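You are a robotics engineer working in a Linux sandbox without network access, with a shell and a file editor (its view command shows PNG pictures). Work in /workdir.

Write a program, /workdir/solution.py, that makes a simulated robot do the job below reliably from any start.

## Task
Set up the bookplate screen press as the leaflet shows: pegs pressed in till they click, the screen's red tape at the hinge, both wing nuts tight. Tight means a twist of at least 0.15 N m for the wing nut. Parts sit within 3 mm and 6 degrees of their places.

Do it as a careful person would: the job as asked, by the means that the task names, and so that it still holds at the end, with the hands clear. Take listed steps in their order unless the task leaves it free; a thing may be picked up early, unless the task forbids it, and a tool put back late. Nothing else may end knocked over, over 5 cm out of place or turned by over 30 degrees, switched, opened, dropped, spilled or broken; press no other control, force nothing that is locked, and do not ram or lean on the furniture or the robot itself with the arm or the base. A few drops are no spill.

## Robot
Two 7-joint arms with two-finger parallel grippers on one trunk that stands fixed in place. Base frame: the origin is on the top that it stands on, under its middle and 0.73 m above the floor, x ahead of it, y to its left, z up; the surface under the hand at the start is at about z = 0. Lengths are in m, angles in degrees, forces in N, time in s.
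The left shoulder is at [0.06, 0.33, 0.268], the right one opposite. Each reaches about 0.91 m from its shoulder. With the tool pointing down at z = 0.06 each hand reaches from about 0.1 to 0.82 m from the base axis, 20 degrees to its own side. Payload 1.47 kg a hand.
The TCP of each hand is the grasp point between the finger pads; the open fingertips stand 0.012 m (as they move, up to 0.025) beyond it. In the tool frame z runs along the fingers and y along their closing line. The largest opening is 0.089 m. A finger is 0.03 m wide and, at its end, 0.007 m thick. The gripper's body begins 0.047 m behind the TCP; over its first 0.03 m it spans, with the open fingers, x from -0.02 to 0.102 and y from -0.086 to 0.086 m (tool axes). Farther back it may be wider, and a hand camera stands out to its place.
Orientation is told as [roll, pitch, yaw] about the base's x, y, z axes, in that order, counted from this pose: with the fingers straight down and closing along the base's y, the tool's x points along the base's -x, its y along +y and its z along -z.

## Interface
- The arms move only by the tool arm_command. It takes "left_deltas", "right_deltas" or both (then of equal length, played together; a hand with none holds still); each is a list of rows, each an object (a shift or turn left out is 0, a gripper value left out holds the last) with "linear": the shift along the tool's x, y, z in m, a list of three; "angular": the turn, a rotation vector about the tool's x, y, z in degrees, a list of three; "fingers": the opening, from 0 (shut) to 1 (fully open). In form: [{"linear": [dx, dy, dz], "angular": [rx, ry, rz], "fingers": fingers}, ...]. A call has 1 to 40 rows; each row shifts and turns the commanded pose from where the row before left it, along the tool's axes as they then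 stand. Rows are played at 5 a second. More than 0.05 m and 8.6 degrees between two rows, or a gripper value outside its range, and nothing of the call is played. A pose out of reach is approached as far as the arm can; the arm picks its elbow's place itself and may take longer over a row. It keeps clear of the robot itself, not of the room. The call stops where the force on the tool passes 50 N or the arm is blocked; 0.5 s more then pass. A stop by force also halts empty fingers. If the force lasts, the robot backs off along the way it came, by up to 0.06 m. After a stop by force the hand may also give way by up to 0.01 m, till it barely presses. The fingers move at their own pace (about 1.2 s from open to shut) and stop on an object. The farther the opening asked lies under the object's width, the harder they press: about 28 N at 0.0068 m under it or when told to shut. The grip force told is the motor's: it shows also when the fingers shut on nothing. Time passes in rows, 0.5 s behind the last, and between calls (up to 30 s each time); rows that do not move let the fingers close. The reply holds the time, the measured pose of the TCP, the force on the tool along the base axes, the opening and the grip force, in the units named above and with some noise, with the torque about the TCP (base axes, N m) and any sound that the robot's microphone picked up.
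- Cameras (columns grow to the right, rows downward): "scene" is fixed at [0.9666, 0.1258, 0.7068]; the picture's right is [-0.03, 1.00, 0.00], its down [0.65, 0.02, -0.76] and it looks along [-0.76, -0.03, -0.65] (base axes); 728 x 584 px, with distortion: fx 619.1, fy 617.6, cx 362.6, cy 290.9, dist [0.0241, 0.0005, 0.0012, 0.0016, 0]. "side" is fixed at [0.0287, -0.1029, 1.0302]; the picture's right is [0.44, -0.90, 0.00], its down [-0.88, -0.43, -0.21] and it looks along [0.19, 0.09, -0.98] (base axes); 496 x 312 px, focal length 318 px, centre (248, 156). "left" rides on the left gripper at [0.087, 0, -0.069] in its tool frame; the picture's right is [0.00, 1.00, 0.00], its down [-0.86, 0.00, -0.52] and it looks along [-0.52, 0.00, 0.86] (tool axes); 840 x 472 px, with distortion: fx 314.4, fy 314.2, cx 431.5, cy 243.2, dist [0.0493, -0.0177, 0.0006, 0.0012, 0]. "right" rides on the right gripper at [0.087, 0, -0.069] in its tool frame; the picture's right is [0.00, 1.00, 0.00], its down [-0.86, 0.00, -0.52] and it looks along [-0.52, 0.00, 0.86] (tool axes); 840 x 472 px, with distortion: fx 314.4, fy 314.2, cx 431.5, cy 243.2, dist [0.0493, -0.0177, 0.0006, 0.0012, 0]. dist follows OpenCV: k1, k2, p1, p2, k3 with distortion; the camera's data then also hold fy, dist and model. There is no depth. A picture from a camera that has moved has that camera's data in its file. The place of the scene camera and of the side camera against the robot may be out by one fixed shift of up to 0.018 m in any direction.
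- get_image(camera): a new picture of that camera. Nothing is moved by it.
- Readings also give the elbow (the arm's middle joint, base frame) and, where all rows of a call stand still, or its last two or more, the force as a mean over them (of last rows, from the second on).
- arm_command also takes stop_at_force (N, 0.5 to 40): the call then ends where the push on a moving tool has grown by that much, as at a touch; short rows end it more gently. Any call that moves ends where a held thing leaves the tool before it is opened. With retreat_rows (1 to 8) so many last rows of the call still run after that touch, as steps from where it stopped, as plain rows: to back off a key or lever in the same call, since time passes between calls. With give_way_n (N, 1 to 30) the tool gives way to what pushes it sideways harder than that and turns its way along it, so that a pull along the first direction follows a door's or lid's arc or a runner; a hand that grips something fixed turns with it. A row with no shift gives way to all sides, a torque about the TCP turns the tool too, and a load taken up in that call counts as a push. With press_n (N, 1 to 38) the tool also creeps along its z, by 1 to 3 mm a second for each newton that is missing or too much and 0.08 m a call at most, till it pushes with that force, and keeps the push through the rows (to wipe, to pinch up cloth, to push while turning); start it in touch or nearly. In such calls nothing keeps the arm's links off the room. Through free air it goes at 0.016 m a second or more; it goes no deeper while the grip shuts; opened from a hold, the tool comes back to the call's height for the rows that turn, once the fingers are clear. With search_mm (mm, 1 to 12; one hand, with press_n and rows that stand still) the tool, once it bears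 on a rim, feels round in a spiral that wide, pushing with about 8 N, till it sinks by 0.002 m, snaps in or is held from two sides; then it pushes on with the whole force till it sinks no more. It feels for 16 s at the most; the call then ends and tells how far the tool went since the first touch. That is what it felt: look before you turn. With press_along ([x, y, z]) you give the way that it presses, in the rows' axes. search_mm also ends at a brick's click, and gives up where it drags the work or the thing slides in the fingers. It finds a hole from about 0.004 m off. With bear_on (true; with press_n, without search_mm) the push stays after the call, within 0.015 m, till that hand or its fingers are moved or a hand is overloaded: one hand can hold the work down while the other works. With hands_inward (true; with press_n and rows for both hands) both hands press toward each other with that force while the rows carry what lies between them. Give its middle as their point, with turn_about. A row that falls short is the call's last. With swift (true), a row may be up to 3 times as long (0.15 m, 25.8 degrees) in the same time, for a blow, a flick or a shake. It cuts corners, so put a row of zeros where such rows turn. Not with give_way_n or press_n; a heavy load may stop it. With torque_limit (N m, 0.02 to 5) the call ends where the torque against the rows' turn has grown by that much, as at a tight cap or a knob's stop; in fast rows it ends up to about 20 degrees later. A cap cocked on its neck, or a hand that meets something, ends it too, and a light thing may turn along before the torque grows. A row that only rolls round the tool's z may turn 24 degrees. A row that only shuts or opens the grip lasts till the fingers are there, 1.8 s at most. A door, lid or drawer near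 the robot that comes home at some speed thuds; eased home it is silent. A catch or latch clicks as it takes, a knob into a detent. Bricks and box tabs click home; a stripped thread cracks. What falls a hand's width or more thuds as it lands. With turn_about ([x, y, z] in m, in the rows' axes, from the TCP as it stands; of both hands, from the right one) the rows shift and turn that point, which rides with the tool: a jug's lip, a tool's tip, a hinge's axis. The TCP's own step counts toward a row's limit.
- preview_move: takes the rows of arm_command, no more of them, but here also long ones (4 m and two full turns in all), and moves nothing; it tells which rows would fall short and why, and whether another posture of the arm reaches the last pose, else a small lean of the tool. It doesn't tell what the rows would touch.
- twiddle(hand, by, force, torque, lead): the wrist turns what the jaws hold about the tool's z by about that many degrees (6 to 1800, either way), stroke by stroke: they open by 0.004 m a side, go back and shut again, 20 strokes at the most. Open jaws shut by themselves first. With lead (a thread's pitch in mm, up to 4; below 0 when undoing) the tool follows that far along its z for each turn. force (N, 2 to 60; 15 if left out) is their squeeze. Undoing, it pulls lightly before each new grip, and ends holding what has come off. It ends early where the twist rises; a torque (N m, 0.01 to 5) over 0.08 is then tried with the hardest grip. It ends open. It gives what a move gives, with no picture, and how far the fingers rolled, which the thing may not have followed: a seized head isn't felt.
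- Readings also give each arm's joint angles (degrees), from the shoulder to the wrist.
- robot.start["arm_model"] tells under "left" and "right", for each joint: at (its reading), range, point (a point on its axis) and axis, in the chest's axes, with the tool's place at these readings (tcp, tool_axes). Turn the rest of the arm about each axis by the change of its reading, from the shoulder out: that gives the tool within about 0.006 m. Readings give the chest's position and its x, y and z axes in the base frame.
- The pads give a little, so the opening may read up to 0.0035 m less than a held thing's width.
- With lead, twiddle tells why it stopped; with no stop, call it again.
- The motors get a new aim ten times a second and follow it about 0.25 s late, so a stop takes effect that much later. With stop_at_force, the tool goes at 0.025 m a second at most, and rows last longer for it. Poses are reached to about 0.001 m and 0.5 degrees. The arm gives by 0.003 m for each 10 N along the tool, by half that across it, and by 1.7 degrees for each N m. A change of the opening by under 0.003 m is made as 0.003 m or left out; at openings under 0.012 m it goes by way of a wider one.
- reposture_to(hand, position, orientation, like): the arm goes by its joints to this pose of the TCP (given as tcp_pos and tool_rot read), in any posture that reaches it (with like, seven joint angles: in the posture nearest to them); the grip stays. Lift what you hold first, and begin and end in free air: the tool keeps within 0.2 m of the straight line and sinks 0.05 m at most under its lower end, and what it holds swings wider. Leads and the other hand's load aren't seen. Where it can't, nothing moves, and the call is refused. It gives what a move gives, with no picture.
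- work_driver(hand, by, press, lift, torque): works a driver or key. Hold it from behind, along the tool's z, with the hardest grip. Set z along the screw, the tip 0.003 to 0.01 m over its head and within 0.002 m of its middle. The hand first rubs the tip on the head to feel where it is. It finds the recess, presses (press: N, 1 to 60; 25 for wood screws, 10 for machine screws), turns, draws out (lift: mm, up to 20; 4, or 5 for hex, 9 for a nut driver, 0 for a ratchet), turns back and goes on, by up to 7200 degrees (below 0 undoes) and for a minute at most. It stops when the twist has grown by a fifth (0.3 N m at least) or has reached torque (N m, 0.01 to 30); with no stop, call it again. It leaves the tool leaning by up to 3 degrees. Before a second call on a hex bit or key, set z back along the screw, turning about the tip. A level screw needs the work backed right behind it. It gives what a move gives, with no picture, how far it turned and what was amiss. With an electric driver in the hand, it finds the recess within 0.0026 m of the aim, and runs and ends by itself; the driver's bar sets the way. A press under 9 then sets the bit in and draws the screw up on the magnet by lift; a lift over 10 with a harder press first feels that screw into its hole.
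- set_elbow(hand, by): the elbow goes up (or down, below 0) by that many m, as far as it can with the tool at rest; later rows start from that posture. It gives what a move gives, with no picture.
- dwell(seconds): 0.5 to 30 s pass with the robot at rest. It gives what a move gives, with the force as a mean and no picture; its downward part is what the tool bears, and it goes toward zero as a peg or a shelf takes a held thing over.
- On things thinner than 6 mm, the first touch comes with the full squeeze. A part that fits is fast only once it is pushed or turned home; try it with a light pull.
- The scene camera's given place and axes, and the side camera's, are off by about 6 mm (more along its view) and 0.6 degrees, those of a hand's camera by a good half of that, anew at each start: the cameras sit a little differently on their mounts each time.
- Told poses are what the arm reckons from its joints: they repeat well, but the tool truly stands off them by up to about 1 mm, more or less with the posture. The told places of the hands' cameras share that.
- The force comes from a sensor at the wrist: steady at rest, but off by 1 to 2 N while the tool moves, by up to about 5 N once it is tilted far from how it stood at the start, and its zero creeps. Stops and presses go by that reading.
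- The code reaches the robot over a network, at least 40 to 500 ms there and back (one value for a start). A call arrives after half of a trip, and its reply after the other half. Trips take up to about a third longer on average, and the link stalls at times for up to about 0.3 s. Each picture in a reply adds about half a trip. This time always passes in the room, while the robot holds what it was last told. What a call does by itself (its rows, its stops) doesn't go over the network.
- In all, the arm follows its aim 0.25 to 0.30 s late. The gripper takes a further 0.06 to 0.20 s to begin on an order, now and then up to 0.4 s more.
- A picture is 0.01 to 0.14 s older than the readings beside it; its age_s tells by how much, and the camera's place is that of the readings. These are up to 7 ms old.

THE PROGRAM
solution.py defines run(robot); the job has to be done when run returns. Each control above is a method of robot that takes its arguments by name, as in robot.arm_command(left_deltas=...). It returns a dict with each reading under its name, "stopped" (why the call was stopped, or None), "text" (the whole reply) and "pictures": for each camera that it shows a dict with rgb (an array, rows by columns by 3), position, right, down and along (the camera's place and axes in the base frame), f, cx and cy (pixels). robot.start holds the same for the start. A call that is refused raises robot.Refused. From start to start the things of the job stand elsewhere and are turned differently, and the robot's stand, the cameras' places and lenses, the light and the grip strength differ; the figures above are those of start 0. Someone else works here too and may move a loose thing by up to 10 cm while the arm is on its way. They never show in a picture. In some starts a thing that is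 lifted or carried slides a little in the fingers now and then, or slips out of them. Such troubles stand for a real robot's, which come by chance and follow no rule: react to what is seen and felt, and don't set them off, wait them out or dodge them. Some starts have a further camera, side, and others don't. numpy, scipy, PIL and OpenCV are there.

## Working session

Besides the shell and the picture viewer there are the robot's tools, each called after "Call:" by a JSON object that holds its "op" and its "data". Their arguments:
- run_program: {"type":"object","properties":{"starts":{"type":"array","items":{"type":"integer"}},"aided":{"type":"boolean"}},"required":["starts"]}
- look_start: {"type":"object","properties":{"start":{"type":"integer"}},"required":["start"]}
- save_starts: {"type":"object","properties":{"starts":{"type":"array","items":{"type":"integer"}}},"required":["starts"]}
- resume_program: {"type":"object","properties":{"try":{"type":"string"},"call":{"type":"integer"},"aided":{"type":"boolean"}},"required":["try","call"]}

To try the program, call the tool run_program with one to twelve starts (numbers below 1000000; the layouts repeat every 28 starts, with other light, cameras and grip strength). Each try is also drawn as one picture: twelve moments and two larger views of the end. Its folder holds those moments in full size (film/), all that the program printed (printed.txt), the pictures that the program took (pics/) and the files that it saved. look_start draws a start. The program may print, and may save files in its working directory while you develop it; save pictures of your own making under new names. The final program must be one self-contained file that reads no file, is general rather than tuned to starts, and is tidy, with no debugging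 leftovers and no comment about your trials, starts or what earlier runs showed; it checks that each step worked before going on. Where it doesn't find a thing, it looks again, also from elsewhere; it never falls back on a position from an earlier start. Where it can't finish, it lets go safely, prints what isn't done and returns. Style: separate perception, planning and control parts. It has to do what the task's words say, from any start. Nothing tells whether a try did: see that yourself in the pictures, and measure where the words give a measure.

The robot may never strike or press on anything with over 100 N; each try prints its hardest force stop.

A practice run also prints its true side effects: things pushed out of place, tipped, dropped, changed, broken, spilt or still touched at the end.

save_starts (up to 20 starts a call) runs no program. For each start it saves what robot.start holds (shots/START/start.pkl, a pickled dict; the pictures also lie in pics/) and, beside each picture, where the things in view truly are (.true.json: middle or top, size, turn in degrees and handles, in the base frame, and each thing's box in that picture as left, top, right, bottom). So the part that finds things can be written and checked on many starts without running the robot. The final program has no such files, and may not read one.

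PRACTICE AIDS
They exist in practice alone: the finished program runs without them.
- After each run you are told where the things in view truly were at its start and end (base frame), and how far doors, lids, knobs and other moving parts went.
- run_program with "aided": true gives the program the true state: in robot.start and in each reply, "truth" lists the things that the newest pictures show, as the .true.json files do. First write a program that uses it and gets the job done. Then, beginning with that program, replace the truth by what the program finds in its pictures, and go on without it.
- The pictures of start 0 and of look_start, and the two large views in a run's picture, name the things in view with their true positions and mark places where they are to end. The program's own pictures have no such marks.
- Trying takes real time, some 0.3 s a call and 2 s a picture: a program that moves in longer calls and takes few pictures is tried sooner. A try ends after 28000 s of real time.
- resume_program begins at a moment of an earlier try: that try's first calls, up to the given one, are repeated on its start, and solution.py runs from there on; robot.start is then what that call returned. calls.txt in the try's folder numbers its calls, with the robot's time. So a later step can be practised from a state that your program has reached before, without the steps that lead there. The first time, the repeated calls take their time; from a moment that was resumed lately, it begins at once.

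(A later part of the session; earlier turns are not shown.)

```bash
cd /workdir && ls -la . src dev && wc -l src/*
```

```text
.:
total 72
drwxr-xr-x  9 agent agent  4096 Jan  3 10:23 .
drwxr-xr-x 22 root  root   4096 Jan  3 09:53 ..
drwxr-xr-x  2 agent agent  4096 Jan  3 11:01 __pycache__
drwxr-xr-x  2 agent agent  4096 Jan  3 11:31 dev
drwxr-xr-x  2 agent agent  4096 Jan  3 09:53 pics
drwxr-xr-x 25 agent agent  4096 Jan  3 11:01 runs
drwxr-xr-x 30 agent agent  4096 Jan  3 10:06 shots
-rw-r--r--  1 agent agent 31031 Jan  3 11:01 solution.py
drwxr-xr-x  2 agent agent  4096 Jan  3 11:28 src
drwxr-xr-x  3 agent agent  4096 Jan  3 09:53 start0

dev:
total 148
drwxr-xr-x 2 agent agent  4096 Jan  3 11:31 .
drwxr-xr-x 9 agent agent  4096 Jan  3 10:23 ..
-rwxr-xr-x 1 agent agent    92 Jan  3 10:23 build.sh
-rw-r--r-- 1 agent agent  6251 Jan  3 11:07 cal.pkl
-rw-r--r-- 1 agent agent  2427 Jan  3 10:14 cal0.py
-rw-r--r-- 1 agent agent  3965 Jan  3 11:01 collect.py
-rw-r--r-- 1 agent agent   293 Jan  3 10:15 corr0.pkl
-rw-r--r-- 1 agent agent  2326 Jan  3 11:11 dims.py
-rw-r--r-- 1 agent agent  1092 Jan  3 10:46 e1.py
-rw-r--r-- 1 agent agent 50055 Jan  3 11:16 fits.pkl
-rwxr-xr-x 1 agent agent    57 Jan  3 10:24 last.sh
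-rw-r--r-- 1 agent agent  1335 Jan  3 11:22 lib.py
-rw-r--r-- 1 agent agent  1922 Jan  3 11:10 lib2.py
-rw-r--r-- 1 agent agent  1900 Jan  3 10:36 rec.py
-rw-r--r-- 1 agent agent   435 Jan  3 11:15 showfits.py
-rw-r--r-- 1 agent agent  1261 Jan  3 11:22 t_find.py
-rw-r--r-- 1 agent agent  1318 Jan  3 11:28 t_plan.py
-rw-r--r-- 1 agent agent  1773 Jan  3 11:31 t_why.py
-rwxr-xr-x 1 agent agent   259 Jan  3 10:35 tr.sh
-rw-r--r-- 1 agent agent   255 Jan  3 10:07 truth.py
-rw-r--r-- 1 agent agent  3691 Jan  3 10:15 vis.py
-rw-r--r-- 1 agent agent  1249 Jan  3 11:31 world.py
-rw-r--r-- 1 agent agent  2472 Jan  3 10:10 xlib.py
-rw-r--r-- 1 agent agent  2308 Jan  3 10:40 xp.py

src:
total 88
drwxr-xr-x 2 agent agent  4096 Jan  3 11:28 .
drwxr-xr-x 9 agent agent  4096 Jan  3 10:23 ..
-rw-r--r-- 1 agent agent  8170 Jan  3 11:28 00_head.py
-rw-r--r-- 1 agent agent  3420 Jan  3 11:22 10_shapes.py
-rw-r--r-- 1 agent agent  6569 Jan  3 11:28 12_parts.py
-rw-r--r-- 1 agent agent 10335 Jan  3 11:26 20_perception.py
-rw-r--r-- 1 agent agent  8230 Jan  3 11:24 22_fit.py
-rw-r--r-- 1 agent agent  6642 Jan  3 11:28 24_bench.py
-rw-r--r-- 1 agent agent 10246 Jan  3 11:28 30_planning.py
-rw-r--r-- 1 agent agent  9271 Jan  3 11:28 32_choice.py
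-rw-r--r-- 1 agent agent  3995 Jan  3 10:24 40_control.py
  206 src/00_head.py
   79 src/10_shapes.py
  146 src/12_parts.py
  225 src/20_perception.py
  159 src/22_fit.py
  133 src/24_bench.py
  202 src/30_planning.py
  190 src/32_choice.py
  101 src/40_control.py
 1441 total
```

```bash
cd /workdir && cat src/00_head.py src/10_shapes.py src/12_parts.py
```

```text
"""Sets up the bookplate screen press in the order of its leaflet.

The file has five parts: geometry and dimensions, perception, planning, control and the job.
Lengths are in metres, angles in degrees, forces in newtons; a pose is a 4 x 4 matrix.
"""
import itertools
from dataclasses import dataclass, field, replace
from functools import cached_property, lru_cache

import cv2
import numpy as np
from scipy.optimize import least_squares
from scipy.spatial import ConvexHull
from scipy.spatial.transform import Rotation


class Trouble(Exception):
    """A step did not work out."""


# ======================================================================================
# Geometry
# ======================================================================================

MM = 0.001


def rigid(rotation=np.eye(3), position=(0, 0, 0)):
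    pose = np.eye(4)
    pose[:3, :3], pose[:3, 3] = rotation, position
    return pose


def shift(x=0.0, y=0.0, z=0.0):
    return rigid(position=(x, y, z))


def turn(axis, degrees):
    i, j = {"x": (1, 2), "y": (2, 0), "z": (0, 1)}[axis]
    cos, sin = np.cos(np.radians(degrees)), np.sin(np.radians(degrees))
    pose = np.eye(4)
    pose[i, i], pose[i, j], pose[j, i], pose[j, j] = cos, -sin, sin, cos
    return pose


def nudge(step):
    """The pose of a shift (step[:3]) and a rotation vector in radians (step[3:])."""
    return rigid(cv2.Rodrigues(np.array(step[3:], float))[0], step[:3])


def invert(pose):
    return rigid(pose[:3, :3].T, -pose[:3, :3].T @ pose[:3, 3])


def transform(pose, points):
    return np.asarray(points, float) @ pose[:3, :3].T + pose[:3, 3]


def difference(a, b):
    """The shift and the rotation vector (degrees) that take pose a to pose b, in a's axes."""
    step = invert(a) @ b
    return step[:3, 3], Rotation.from_matrix(step[:3, :3]).as_rotvec(degrees=True)


def gap(a, b):
    """Distance and angle between two poses."""
    return tuple(float(np.linalg.norm(part)) for part in difference(a, b))


def blend(a, b, share):
    linear, angular = difference(a, b)
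    return a @ nudge(share * np.r_[linear, np.radians(angular)])


def heading(pose, axis=0):
    """Compass direction of one of a pose's axes."""
    return float(np.degrees(np.arctan2(pose[1, axis], pose[0, axis])))


def slant(pose):
    """Angle between a pose's z axis and the vertical, up or down."""
    return float(np.degrees(np.arccos(min(1.0, abs(pose[2, 2])))))


def box(x, y, z):
    """Corners of a box from its three ranges in millimetres."""
    return np.array(list(itertools.product(x, y, z)), float) * MM


def drum(radius, z, centre=(0, 0), sides=24):
    """Corners of an upright cylinder; all in millimetres."""
    angles = np.linspace(0, 2 * np.pi, sides, endpoint=False)
    ring = np.c_[np.cos(angles), np.sin(angles)] * radius + centre
    return np.array([(x, y, height) for height in z for x, y in ring]) * MM


def spot(radius, z, centre=(0, 0)):
    """Corners of an almost flat disc that stands for the mouth of a hole; in millimetres."""
    return np.vstack([drum(radius, [z], centre), np.array([*centre, z + 0.05]) * MM])


DOWN = turn("y", 180)


@dataclass(eq=False)
class Block:
    """An obstacle: a box with rounded edges, given by its middle's pose and its half sizes."""
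    pose: np.ndarray
    half: np.ndarray
    radius: float = 0.0

    @classmethod
    def around(cls, pose, corners, radius=0.0):
        low, high = corners.min(0), corners.max(0)
        return cls(pose @ shift(*(low + high) / 2), (high - low) / 2, radius)

    def _local(self, points):
        return (points - self.pose[:3, 3]) @ self.pose[:3, :3]

    @property
    def corners(self):
        if not self.radius:
            return transform(self.pose, box(*[(-1, 1)] * 3) / MM * self.half)
        signs = np.array([row for row in itertools.product((-1, 0, 1), repeat=3) if any(row)])
        bulge = signs / np.linalg.norm(signs, axis=1, keepdims=True) * self.radius
        return transform(self.pose, signs * self.half + bulge)

    def distance(self, points):
        excess = np.abs(self._local(points)) - self.half
        outside = np.linalg.norm(np.maximum(excess, 0), axis=-1)
        return outside + np.minimum(excess.max(-1), 0) - self.radius

    def hides(self, points, eye):
        """Which points this block hides from an eye."""
        points, half = self._local(points), self.half + 0.8 * self.radius
        rays = self._local(eye) - points + 1e-12
        near, far = (-half - points) / rays, (half - points) / rays
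        return (np.maximum(np.minimum(near, far).max(1), 0.01)
                < np.minimum(np.maximum(near, far).min(1), 1))


class Shape:
    """A body made of painted convex solids, with sample points on its edges and faces."""

    def __init__(self, spacing, *solids):
        self.solids = [corners for _, corners in solids]
        self.corners = np.vstack(self.solids)
        self.middle = (self.corners.min(0) + self.corners.max(0)) / 2
        self.radius = np.linalg.norm(self.corners - self.middle, axis=1).max()
        hulls = [ConvexHull(corners) for corners in self.solids]
        planes = [np.unique(hull.equations.round(6), axis=0) for hull in hulls]
        self.planes = np.vstack(planes)
        self.groups = np.cumsum([0] + [len(group) for group in planes[:-1]])
        edges = np.array([row for hull in hulls for row in self._edges(hull, spacing * MM)])
        self.points, self.tangents, self.sides = edges[:, 0], edges[:, 1], edges[:, 2:]
        self.creased = (edges[:, 2] * edges[:, 3]).sum(1) < 0.5
        self.dabs = {}
        for (paint, _), hull in zip(solids, hulls):
            if paint:
                self.dabs[paint] = np.vstack([self.dabs.get(paint, np.zeros((0, 3))),
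                                              self._dabs(hull, 2 * spacing * MM)])

    @staticmethod
    def _edges(hull, spacing):
        for face, neighbours in enumerate(hull.neighbors):
            for opposite, other in enumerate(neighbours):
                sides = hull.equations[[face, other], :3]
                if other > face and sides[0] @ sides[1] < 0.995:
                    a, b = hull.points[np.delete(hull.simplices[face], opposite)]
                    length = np.linalg.norm(b - a)
                    count = max(1, round(length / spacing))
                    for share in (np.arange(count) + 0.5) / count:
                        yield a + share * (b - a), (b - a) / length, *sides

    @staticmethod
    def _dabs(hull, spacing):
        triangles = hull.points[hull.simplices]
        spans = triangles[:, 1:] - triangles[:, :1]
        areas = np.linalg.norm(np.cross(spans[:, 0], spans[:, 1]), axis=1)
        random, count = np.random.default_rng(0), int(hull.area / spacing ** 2) + 1
        faces = random.choice(len(areas), count, p=areas / areas.sum())
        points = np.einsum("ni,nij->nj", random.dirichlet((1, 1, 1), count), triangles[faces])
        return points + 0.1 * MM * hull.equations[faces, :3]

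    def blocks(self, pose):
        return [Block.around(pose, corners) for corners in self.solids
                if np.ptp(corners[:, 2]) > 0.4 * MM]

    def hides(self, points, eye):
        """Which points this body hides from an eye; both are given in its own frame."""
        here = points @ self.planes[:, :3].T + self.planes[:, 3]
        there = self.planes[:, :3] @ eye + self.planes[:, 3]
        crossing = here / np.where(here == there, 1e-9, here - there)
        enters = np.where(here > 0, np.where(there > 0, 2, crossing), 0)
        leaves = np.where((here <= 0) & (there > 0), crossing, 1)
        return (np.maximum.reduceat(enters, self.groups, axis=1)
                < np.minimum.reduceat(leaves, self.groups, axis=1)).any(1)

    def outline(self, eye):
        """The indices of the edge points that show from an eye."""
        facing = np.einsum("nij,nj->ni", self.sides, eye - self.points) > 0
        drawn = np.flatnonzero(np.where(facing.all(1), self.creased, facing.any(1)))
        lifted = (self.points[drawn] + 0.1 * MM * self.sides[drawn].sum(1)
                  + 0.002 * (eye - self.points[drawn]))
        return drawn[~self.hides(lifted, eye)]



# ======================================================================================
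# Dimensions
# ======================================================================================

# ---- The robot

MAX_OPENING = 89 * MM
PAD_HALF_WIDTH = 15.5 * MM
CAMERA_SEAT = np.array([87, 0, -69]) * MM
HAND_BOXES = [box((-24, 24), (-53, 53), (-65, -42)),
              box((-37, 37), (-55, 55), (-150, -65)),
              box((72, 103), (-18, 18), (-112, -61)),
              box((37, 72), (-18, 18), (-130, -85))]
MAST = [Block.around(np.eye(4), box((-2, 2), (-2, 2), (-50, 0)), 47 * MM),
        Block.around(np.eye(4), box((-100, 70), (-25, 25), (88, 108))),
        Block.around(np.eye(4), box((-32, 32), (-32, 32), (30, 90))),
        Block.around(shift(z=0.1) @ turn("y", -12), box((-18, 18), (-16, 16), (0, 900)))]
TABLE = Block.around(np.eye(4), box((-500, 1000), (-1000, 1000), (-100, 0)))


def finger_reach(opening):
    """How far the fingertips stand beyond the TCP; they swing on 55 mm links."""
    return 25.4 * MM - 55 * MM + np.sqrt((55 * MM) ** 2 - (opening / 2 - 9 * MM) ** 2)


def finger_boxes(opening):
    """Pad, backing and knuckle of both fingers in the tool frame."""
    side, tip = opening / 2 / MM, finger_reach(opening) / MM
    return [box(x, sign * (side + np.array(y)), tip + np.array(z))
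            for x, y, z in (((-15.5, 15.5), (0, 7), (-42, 0)),
                            ((-9, 9), (7, 13), (-50, -8)),
                            ((-15, 15), (0, 19), (-70, -42)),
                            ((-12, 12), (19, 50 - side / 5), (-88, -56)))
            for sign in (1, -1)]


# ---- The press board. Its frame lies on the table under the middle of the hinge; x points from
# the pegs to the hinge.

BOARD_TOP = 20 * MM
YELLOW_HOLES = np.array([(-85, 25, 20), (-85, -25, 20), (-122, 54, 20)]) * MM
BLACK_HOLES = np.array([(-187, 68, 20), (-187, -68, 20)]) * MM
RINGS = np.vstack([YELLOW_HOLES, BLACK_HOLES])
RING_RADIUS = 8.15 * MM
STUDS = np.array([(-32, 55, 0), (-32, -55, 0)]) * MM
SLOT = np.array([-132, -110, 20]) * MM
TABLE_TOP = box((-530, 270), (-610, 610), [0])


def board_shape():
    solids = [box((-212.2, 10.3), (-125.1, 105.2), (0, 19.9)),
              box((-65, -3), (-89, 89), (31, 34)),
              box((-46, -42.7), (-89, 89), (34, 43)),
              box((-183.8, -80.2), (-121, -99), (20, 32.1)),
              np.vstack([box((-178, -86), (-113.6, -106.4), [32.1]), SLOT + (0, 0, 12.2 * MM)])]
    for side in (1, -1):
        solids += [box((-65, -46), (side * 86, side * 89), (34, 43)),
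                   box((-21.5, -6.5), (side * 39, side * 42), (34, 41)),
                   box((-21.5, -6.5), (side * 68, side * 71), (34, 41)),
                   box((-7, 7), (side * 90.2, side * 101), (20, 39.5)),
                   drum(2.8, (34, 84), (-32, side * 55), 12),
                   drum(2.8, (20, 26), (-122, side * 36), 12)]
    solids += [spot(radius, 20, ring[:2]) for ring in RINGS / MM for radius in (3, 7.1, 9.3)]
    return Shape(3, *[(None, corners) for corners in solids])


BOARD = board_shape()

# ---- The leaflet. Its frame lies under the middle of its lower edge; x points away from the press.

LEAFLET_LEAN = turn("y", 30)
LEAFLET_HALF_WIDTH = 210 * MM


def leaflet_blocks(pose):
    return [Block.around(pose @ LEAFLET_LEAN, box((0, 90), (-210, 210), (0, 307))),
            Block.around(pose, box((0, 195), (-210, 210), (0, 8)))]


# ---- The loose things

@dataclass(eq=False)
class Grasp:
    """A way to hold a part: the frame between the fingertips in the part's frame."""
    tips: np.ndarray
    width: float
    cost: float = 0.0

    @property
    def tool(self):
        return self.tips @ shift(z=-finger_reach(self.width))


def grasps(base, width, leans=(0,), yaws=(0,), cost=0.0):
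    """The grasps at one place; base lies between the fingertips with its z toward the hand.

    A leaning pad keeps its lower corner level with the base and close to it.
    """
    found = []
    for yaw, lean in itertools.product(yaws, leans):
        corner = min(PAD_HALF_WIDTH, 2.5 * MM / np.tan(np.radians(abs(lean) + 1e-6)))
        tips = (base @ turn("z", yaw) @ shift(x=np.sign(lean) * corner) @ turn("y", lean)
                @ shift(x=-np.sign(lean) * PAD_HALF_WIDTH) @ DOWN)
        found.append(Grasp(tips, width * MM, cost + abs(lean) / 50))
    return found


@dataclass(eq=False)
class Kind:
    """A kind of loose thing.

    paint:    the colour by which it is looked for
    rests:    its poses at rest over the table's origin
    period:   the least turn about its z that leaves it looking the same
    spreads:  how far it may lie off a guess at such a pose, along (mm) and about (degrees) each axis
    clarity:  the least match of its outline that is believed
    seats:    its places on the press, in the board's frame
    entry:    how far above a seat it begins to fit into or onto something
    puts:     grasps with which it can be set into a seat
    takes:    further grasps, which call for the other hand to take it over
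    """
    name: str
    shape: Shape
    paint: str
    rests: list
    period: float = 360
    spreads: tuple = (5, 5, 0.5, 0.5, 0.5, 8)
    clarity: float = 0.5
    seats: list = ()
    entry: float = 0.0
    puts: list = ()
    takes: list = ()

    @property
    def twins(self):
        """The turns that leave it looking the same."""
        return [turn("z", yaw) for yaw in np.arange(0, 360, self.period)]


def at(x=0.0, y=0.0, z=0.0):
    return shift(x * MM, y * MM, z * MM)


ROUND = 15
LEANS = (0, -15, 15, -30, 30)
BOTH_WAYS = (0, 180)
ON_ITS_SIDE = turn("x", 90)
UPSIDE_DOWN = turn("x", 180)
FROM_THE_SIDE = invert(ON_ITS_SIDE)


def peg(paint, radius, height, holes):
    """A peg's frame lies on its axis under its head."""
    shape = Shape(1.5, (paint, drum(radius, (0.2, height - 0.2))),
                  ("steel", drum(2.3, (-9.7, 0.2), sides=12)))
    shank = FROM_THE_SIDE @ turn("z", 90) @ at(x=17, z=-5)
    return Kind(f"{paint} peg", shape, paint, period=ROUND,
                rests=[at(z=14), at(z=radius) @ ON_ITS_SIDE, at(z=height) @ UPSIDE_DOWN],
                seats=[shift(*hole) for hole in holes], entry=10 * MM,
                puts=grasps(at(z=3), 2 * radius, LEANS),
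                takes=grasps(shank, 6, yaws=BOTH_WAYS) + grasps(at(z=-2) @ UPSIDE_DOWN, 6))


def wing(side):
    contour = [(5, 0.6), (9.4, 1.8), (18, 10.4), (18.1, 18.5), (12, 19.4), (5, 11.6)]
    return np.array([(side * x, y, z) for x, z in contour for y in (-1.5, 1.5)]) * MM


YELLOW_PEG = peg("yellow", 7, 13, YELLOW_HOLES)
BLACK_PEG = peg("black", 8, 14, BLACK_HOLES)
PLATEN = Kind(
    "platen", Shape(3, ("teal", box((-29, 29), (-46, 46), (0.3, 11.7))),
                    (None, spot(3.35, 11.7, (0, 36))), (None, spot(3.35, 11.7, (0, -36)))),
    "teal", [at()], period=180, seats=[at(-122, 0, 20)], entry=6 * MM,
    puts=grasps(at(z=3), 58, LEANS, [90]))
SCREEN = Kind(
    "screen", Shape(5, ("pine", box((55, 75), (-85, 85), (0.3, 19.7))),
                    ("pine", box((-75, -55), (-85, 85), (0.3, 19.7))),
                    ("pine", box((-55, 55), (65, 85), (0.3, 19.7))),
                    ("pine", box((-55, 55), (-85, -65), (0.3, 19.7))),
                    ("blue", box((-55, 55), (-65, 65), (0, 0.5))),
                    ("red", box((55, 72.8), (-22, 22), (19.7, 20)))),
    "blue", [at()], seats=[at(-122.6, 0, 34)], entry=9 * MM,
    puts=[grasp for bar in (at(0, 75, 4), at(0, -75, 4), at(-65, 0, 4) @ turn("z", 90))
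          for grasp in grasps(bar, 20, yaws=BOTH_WAYS)])
JAW = Kind(
    "jaw", Shape(2, ("red", box((-31.8, 21.8), (-11.9, 11.9), (0.2, 7.8))),
                 ("red", box((14.2, 21.8), (-11.9, 11.9), (-19.8, 0.2))), (None, spot(3.5, 7.8))),
    "red", [at(z=12.8) @ turn("y", -23), at(z=26), at(z=12) @ ON_ITS_SIDE,
            at(z=12) @ FROM_THE_SIDE, at(z=8) @ UPSIDE_DOWN],
    spreads=(5, 5, 2, 4, 4, 8), seats=[shift(*stud) @ at(z=54) for stud in STUDS], entry=30 * MM,
    puts=grasps(at(z=2), 24, LEANS, BOTH_WAYS))
SPACER = Kind(
    "spacer", Shape(1.5, ("white", drum(8.1, (0.75, 8.25))), (None, spot(3.25, 8.25))),
    "white", [at(), at(z=8) @ ON_ITS_SIDE], period=ROUND, clarity=0.62,
    seats=[shift(*stud) @ at(z=62) for stud in STUDS], entry=22 * MM,
    puts=grasps(at(z=2), 16, LEANS))
NUT = Kind(
    "wing nut", Shape(1.5, ("steel", drum(6.8, (0.2, 10.8))), ("steel", wing(1)),
                      ("steel", wing(-1)), (None, spot(3.2, 10.8))),
    "steel", [at(), at(z=7) @ ON_ITS_SIDE, at(z=19.5) @ UPSIDE_DOWN], period=180,
    clarity=0.4,
    seats=[shift(*stud) @ at(z=71) for stud in STUDS], entry=13 * MM,
    puts=grasps(at(z=2), 14, LEANS),
    takes=grasps(FROM_THE_SIDE @ turn("z", 90) @ at(x=-8, z=-5), 36, yaws=BOTH_WAYS))
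SQUEEGEE = Kind(
    "squeegee", Shape(3, ("beech", np.vstack([box((-44.8, 44.8), (-8, 8), (22, 49.5)),
                                              box((-42, 42), (-5.2, 5.2), [52])])),
                      ("orange", box((-44.8, 44.8), (-2.9, 2.9), (0, 22)))),
    "orange", [at(), at(z=8) @ ON_ITS_SIDE], period=180, spreads=(5, 5, 1.5, 3, 3, 8), clarity=0.45,
    seats=[shift(*SLOT)], entry=12 * MM,
    puts=[grasp for x in (0, -12, 12, -25, 25)
          for grasp in grasps(at(x, 0, 36), 16, LEANS + (-45, 45), cost=abs(x) / 60)],
    takes=[grasp for x in (-32, 32)
           for grasp in grasps(FROM_THE_SIDE @ at(x, -26, -5.5), 52, yaws=BOTH_WAYS)])
RACK = Kind("peg rack", Shape(5, ("pine", box((-90, 48), (-57, 29), (0, 14))),
                              ("pine", box((52, 90), (-54, 58), (0, 5))),
                              ("pine", box((61, 83), (-50, 54), (5, 21)))),
            "pine", [at()], clarity=0.55)
JAW_REST = Kind("jaw rest", Shape(5, ("pine", box((-62, 62), (-30, 30), (0, 6))),
                                  ("pine", box((-62, 62), (-30, -10), (6, 26)))),
                "pine", [at()], clarity=0.6)
STEPS = [YELLOW_PEG, BLACK_PEG, PLATEN, SCREEN, JAW, SPACER, NUT, SQUEEGEE]
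```

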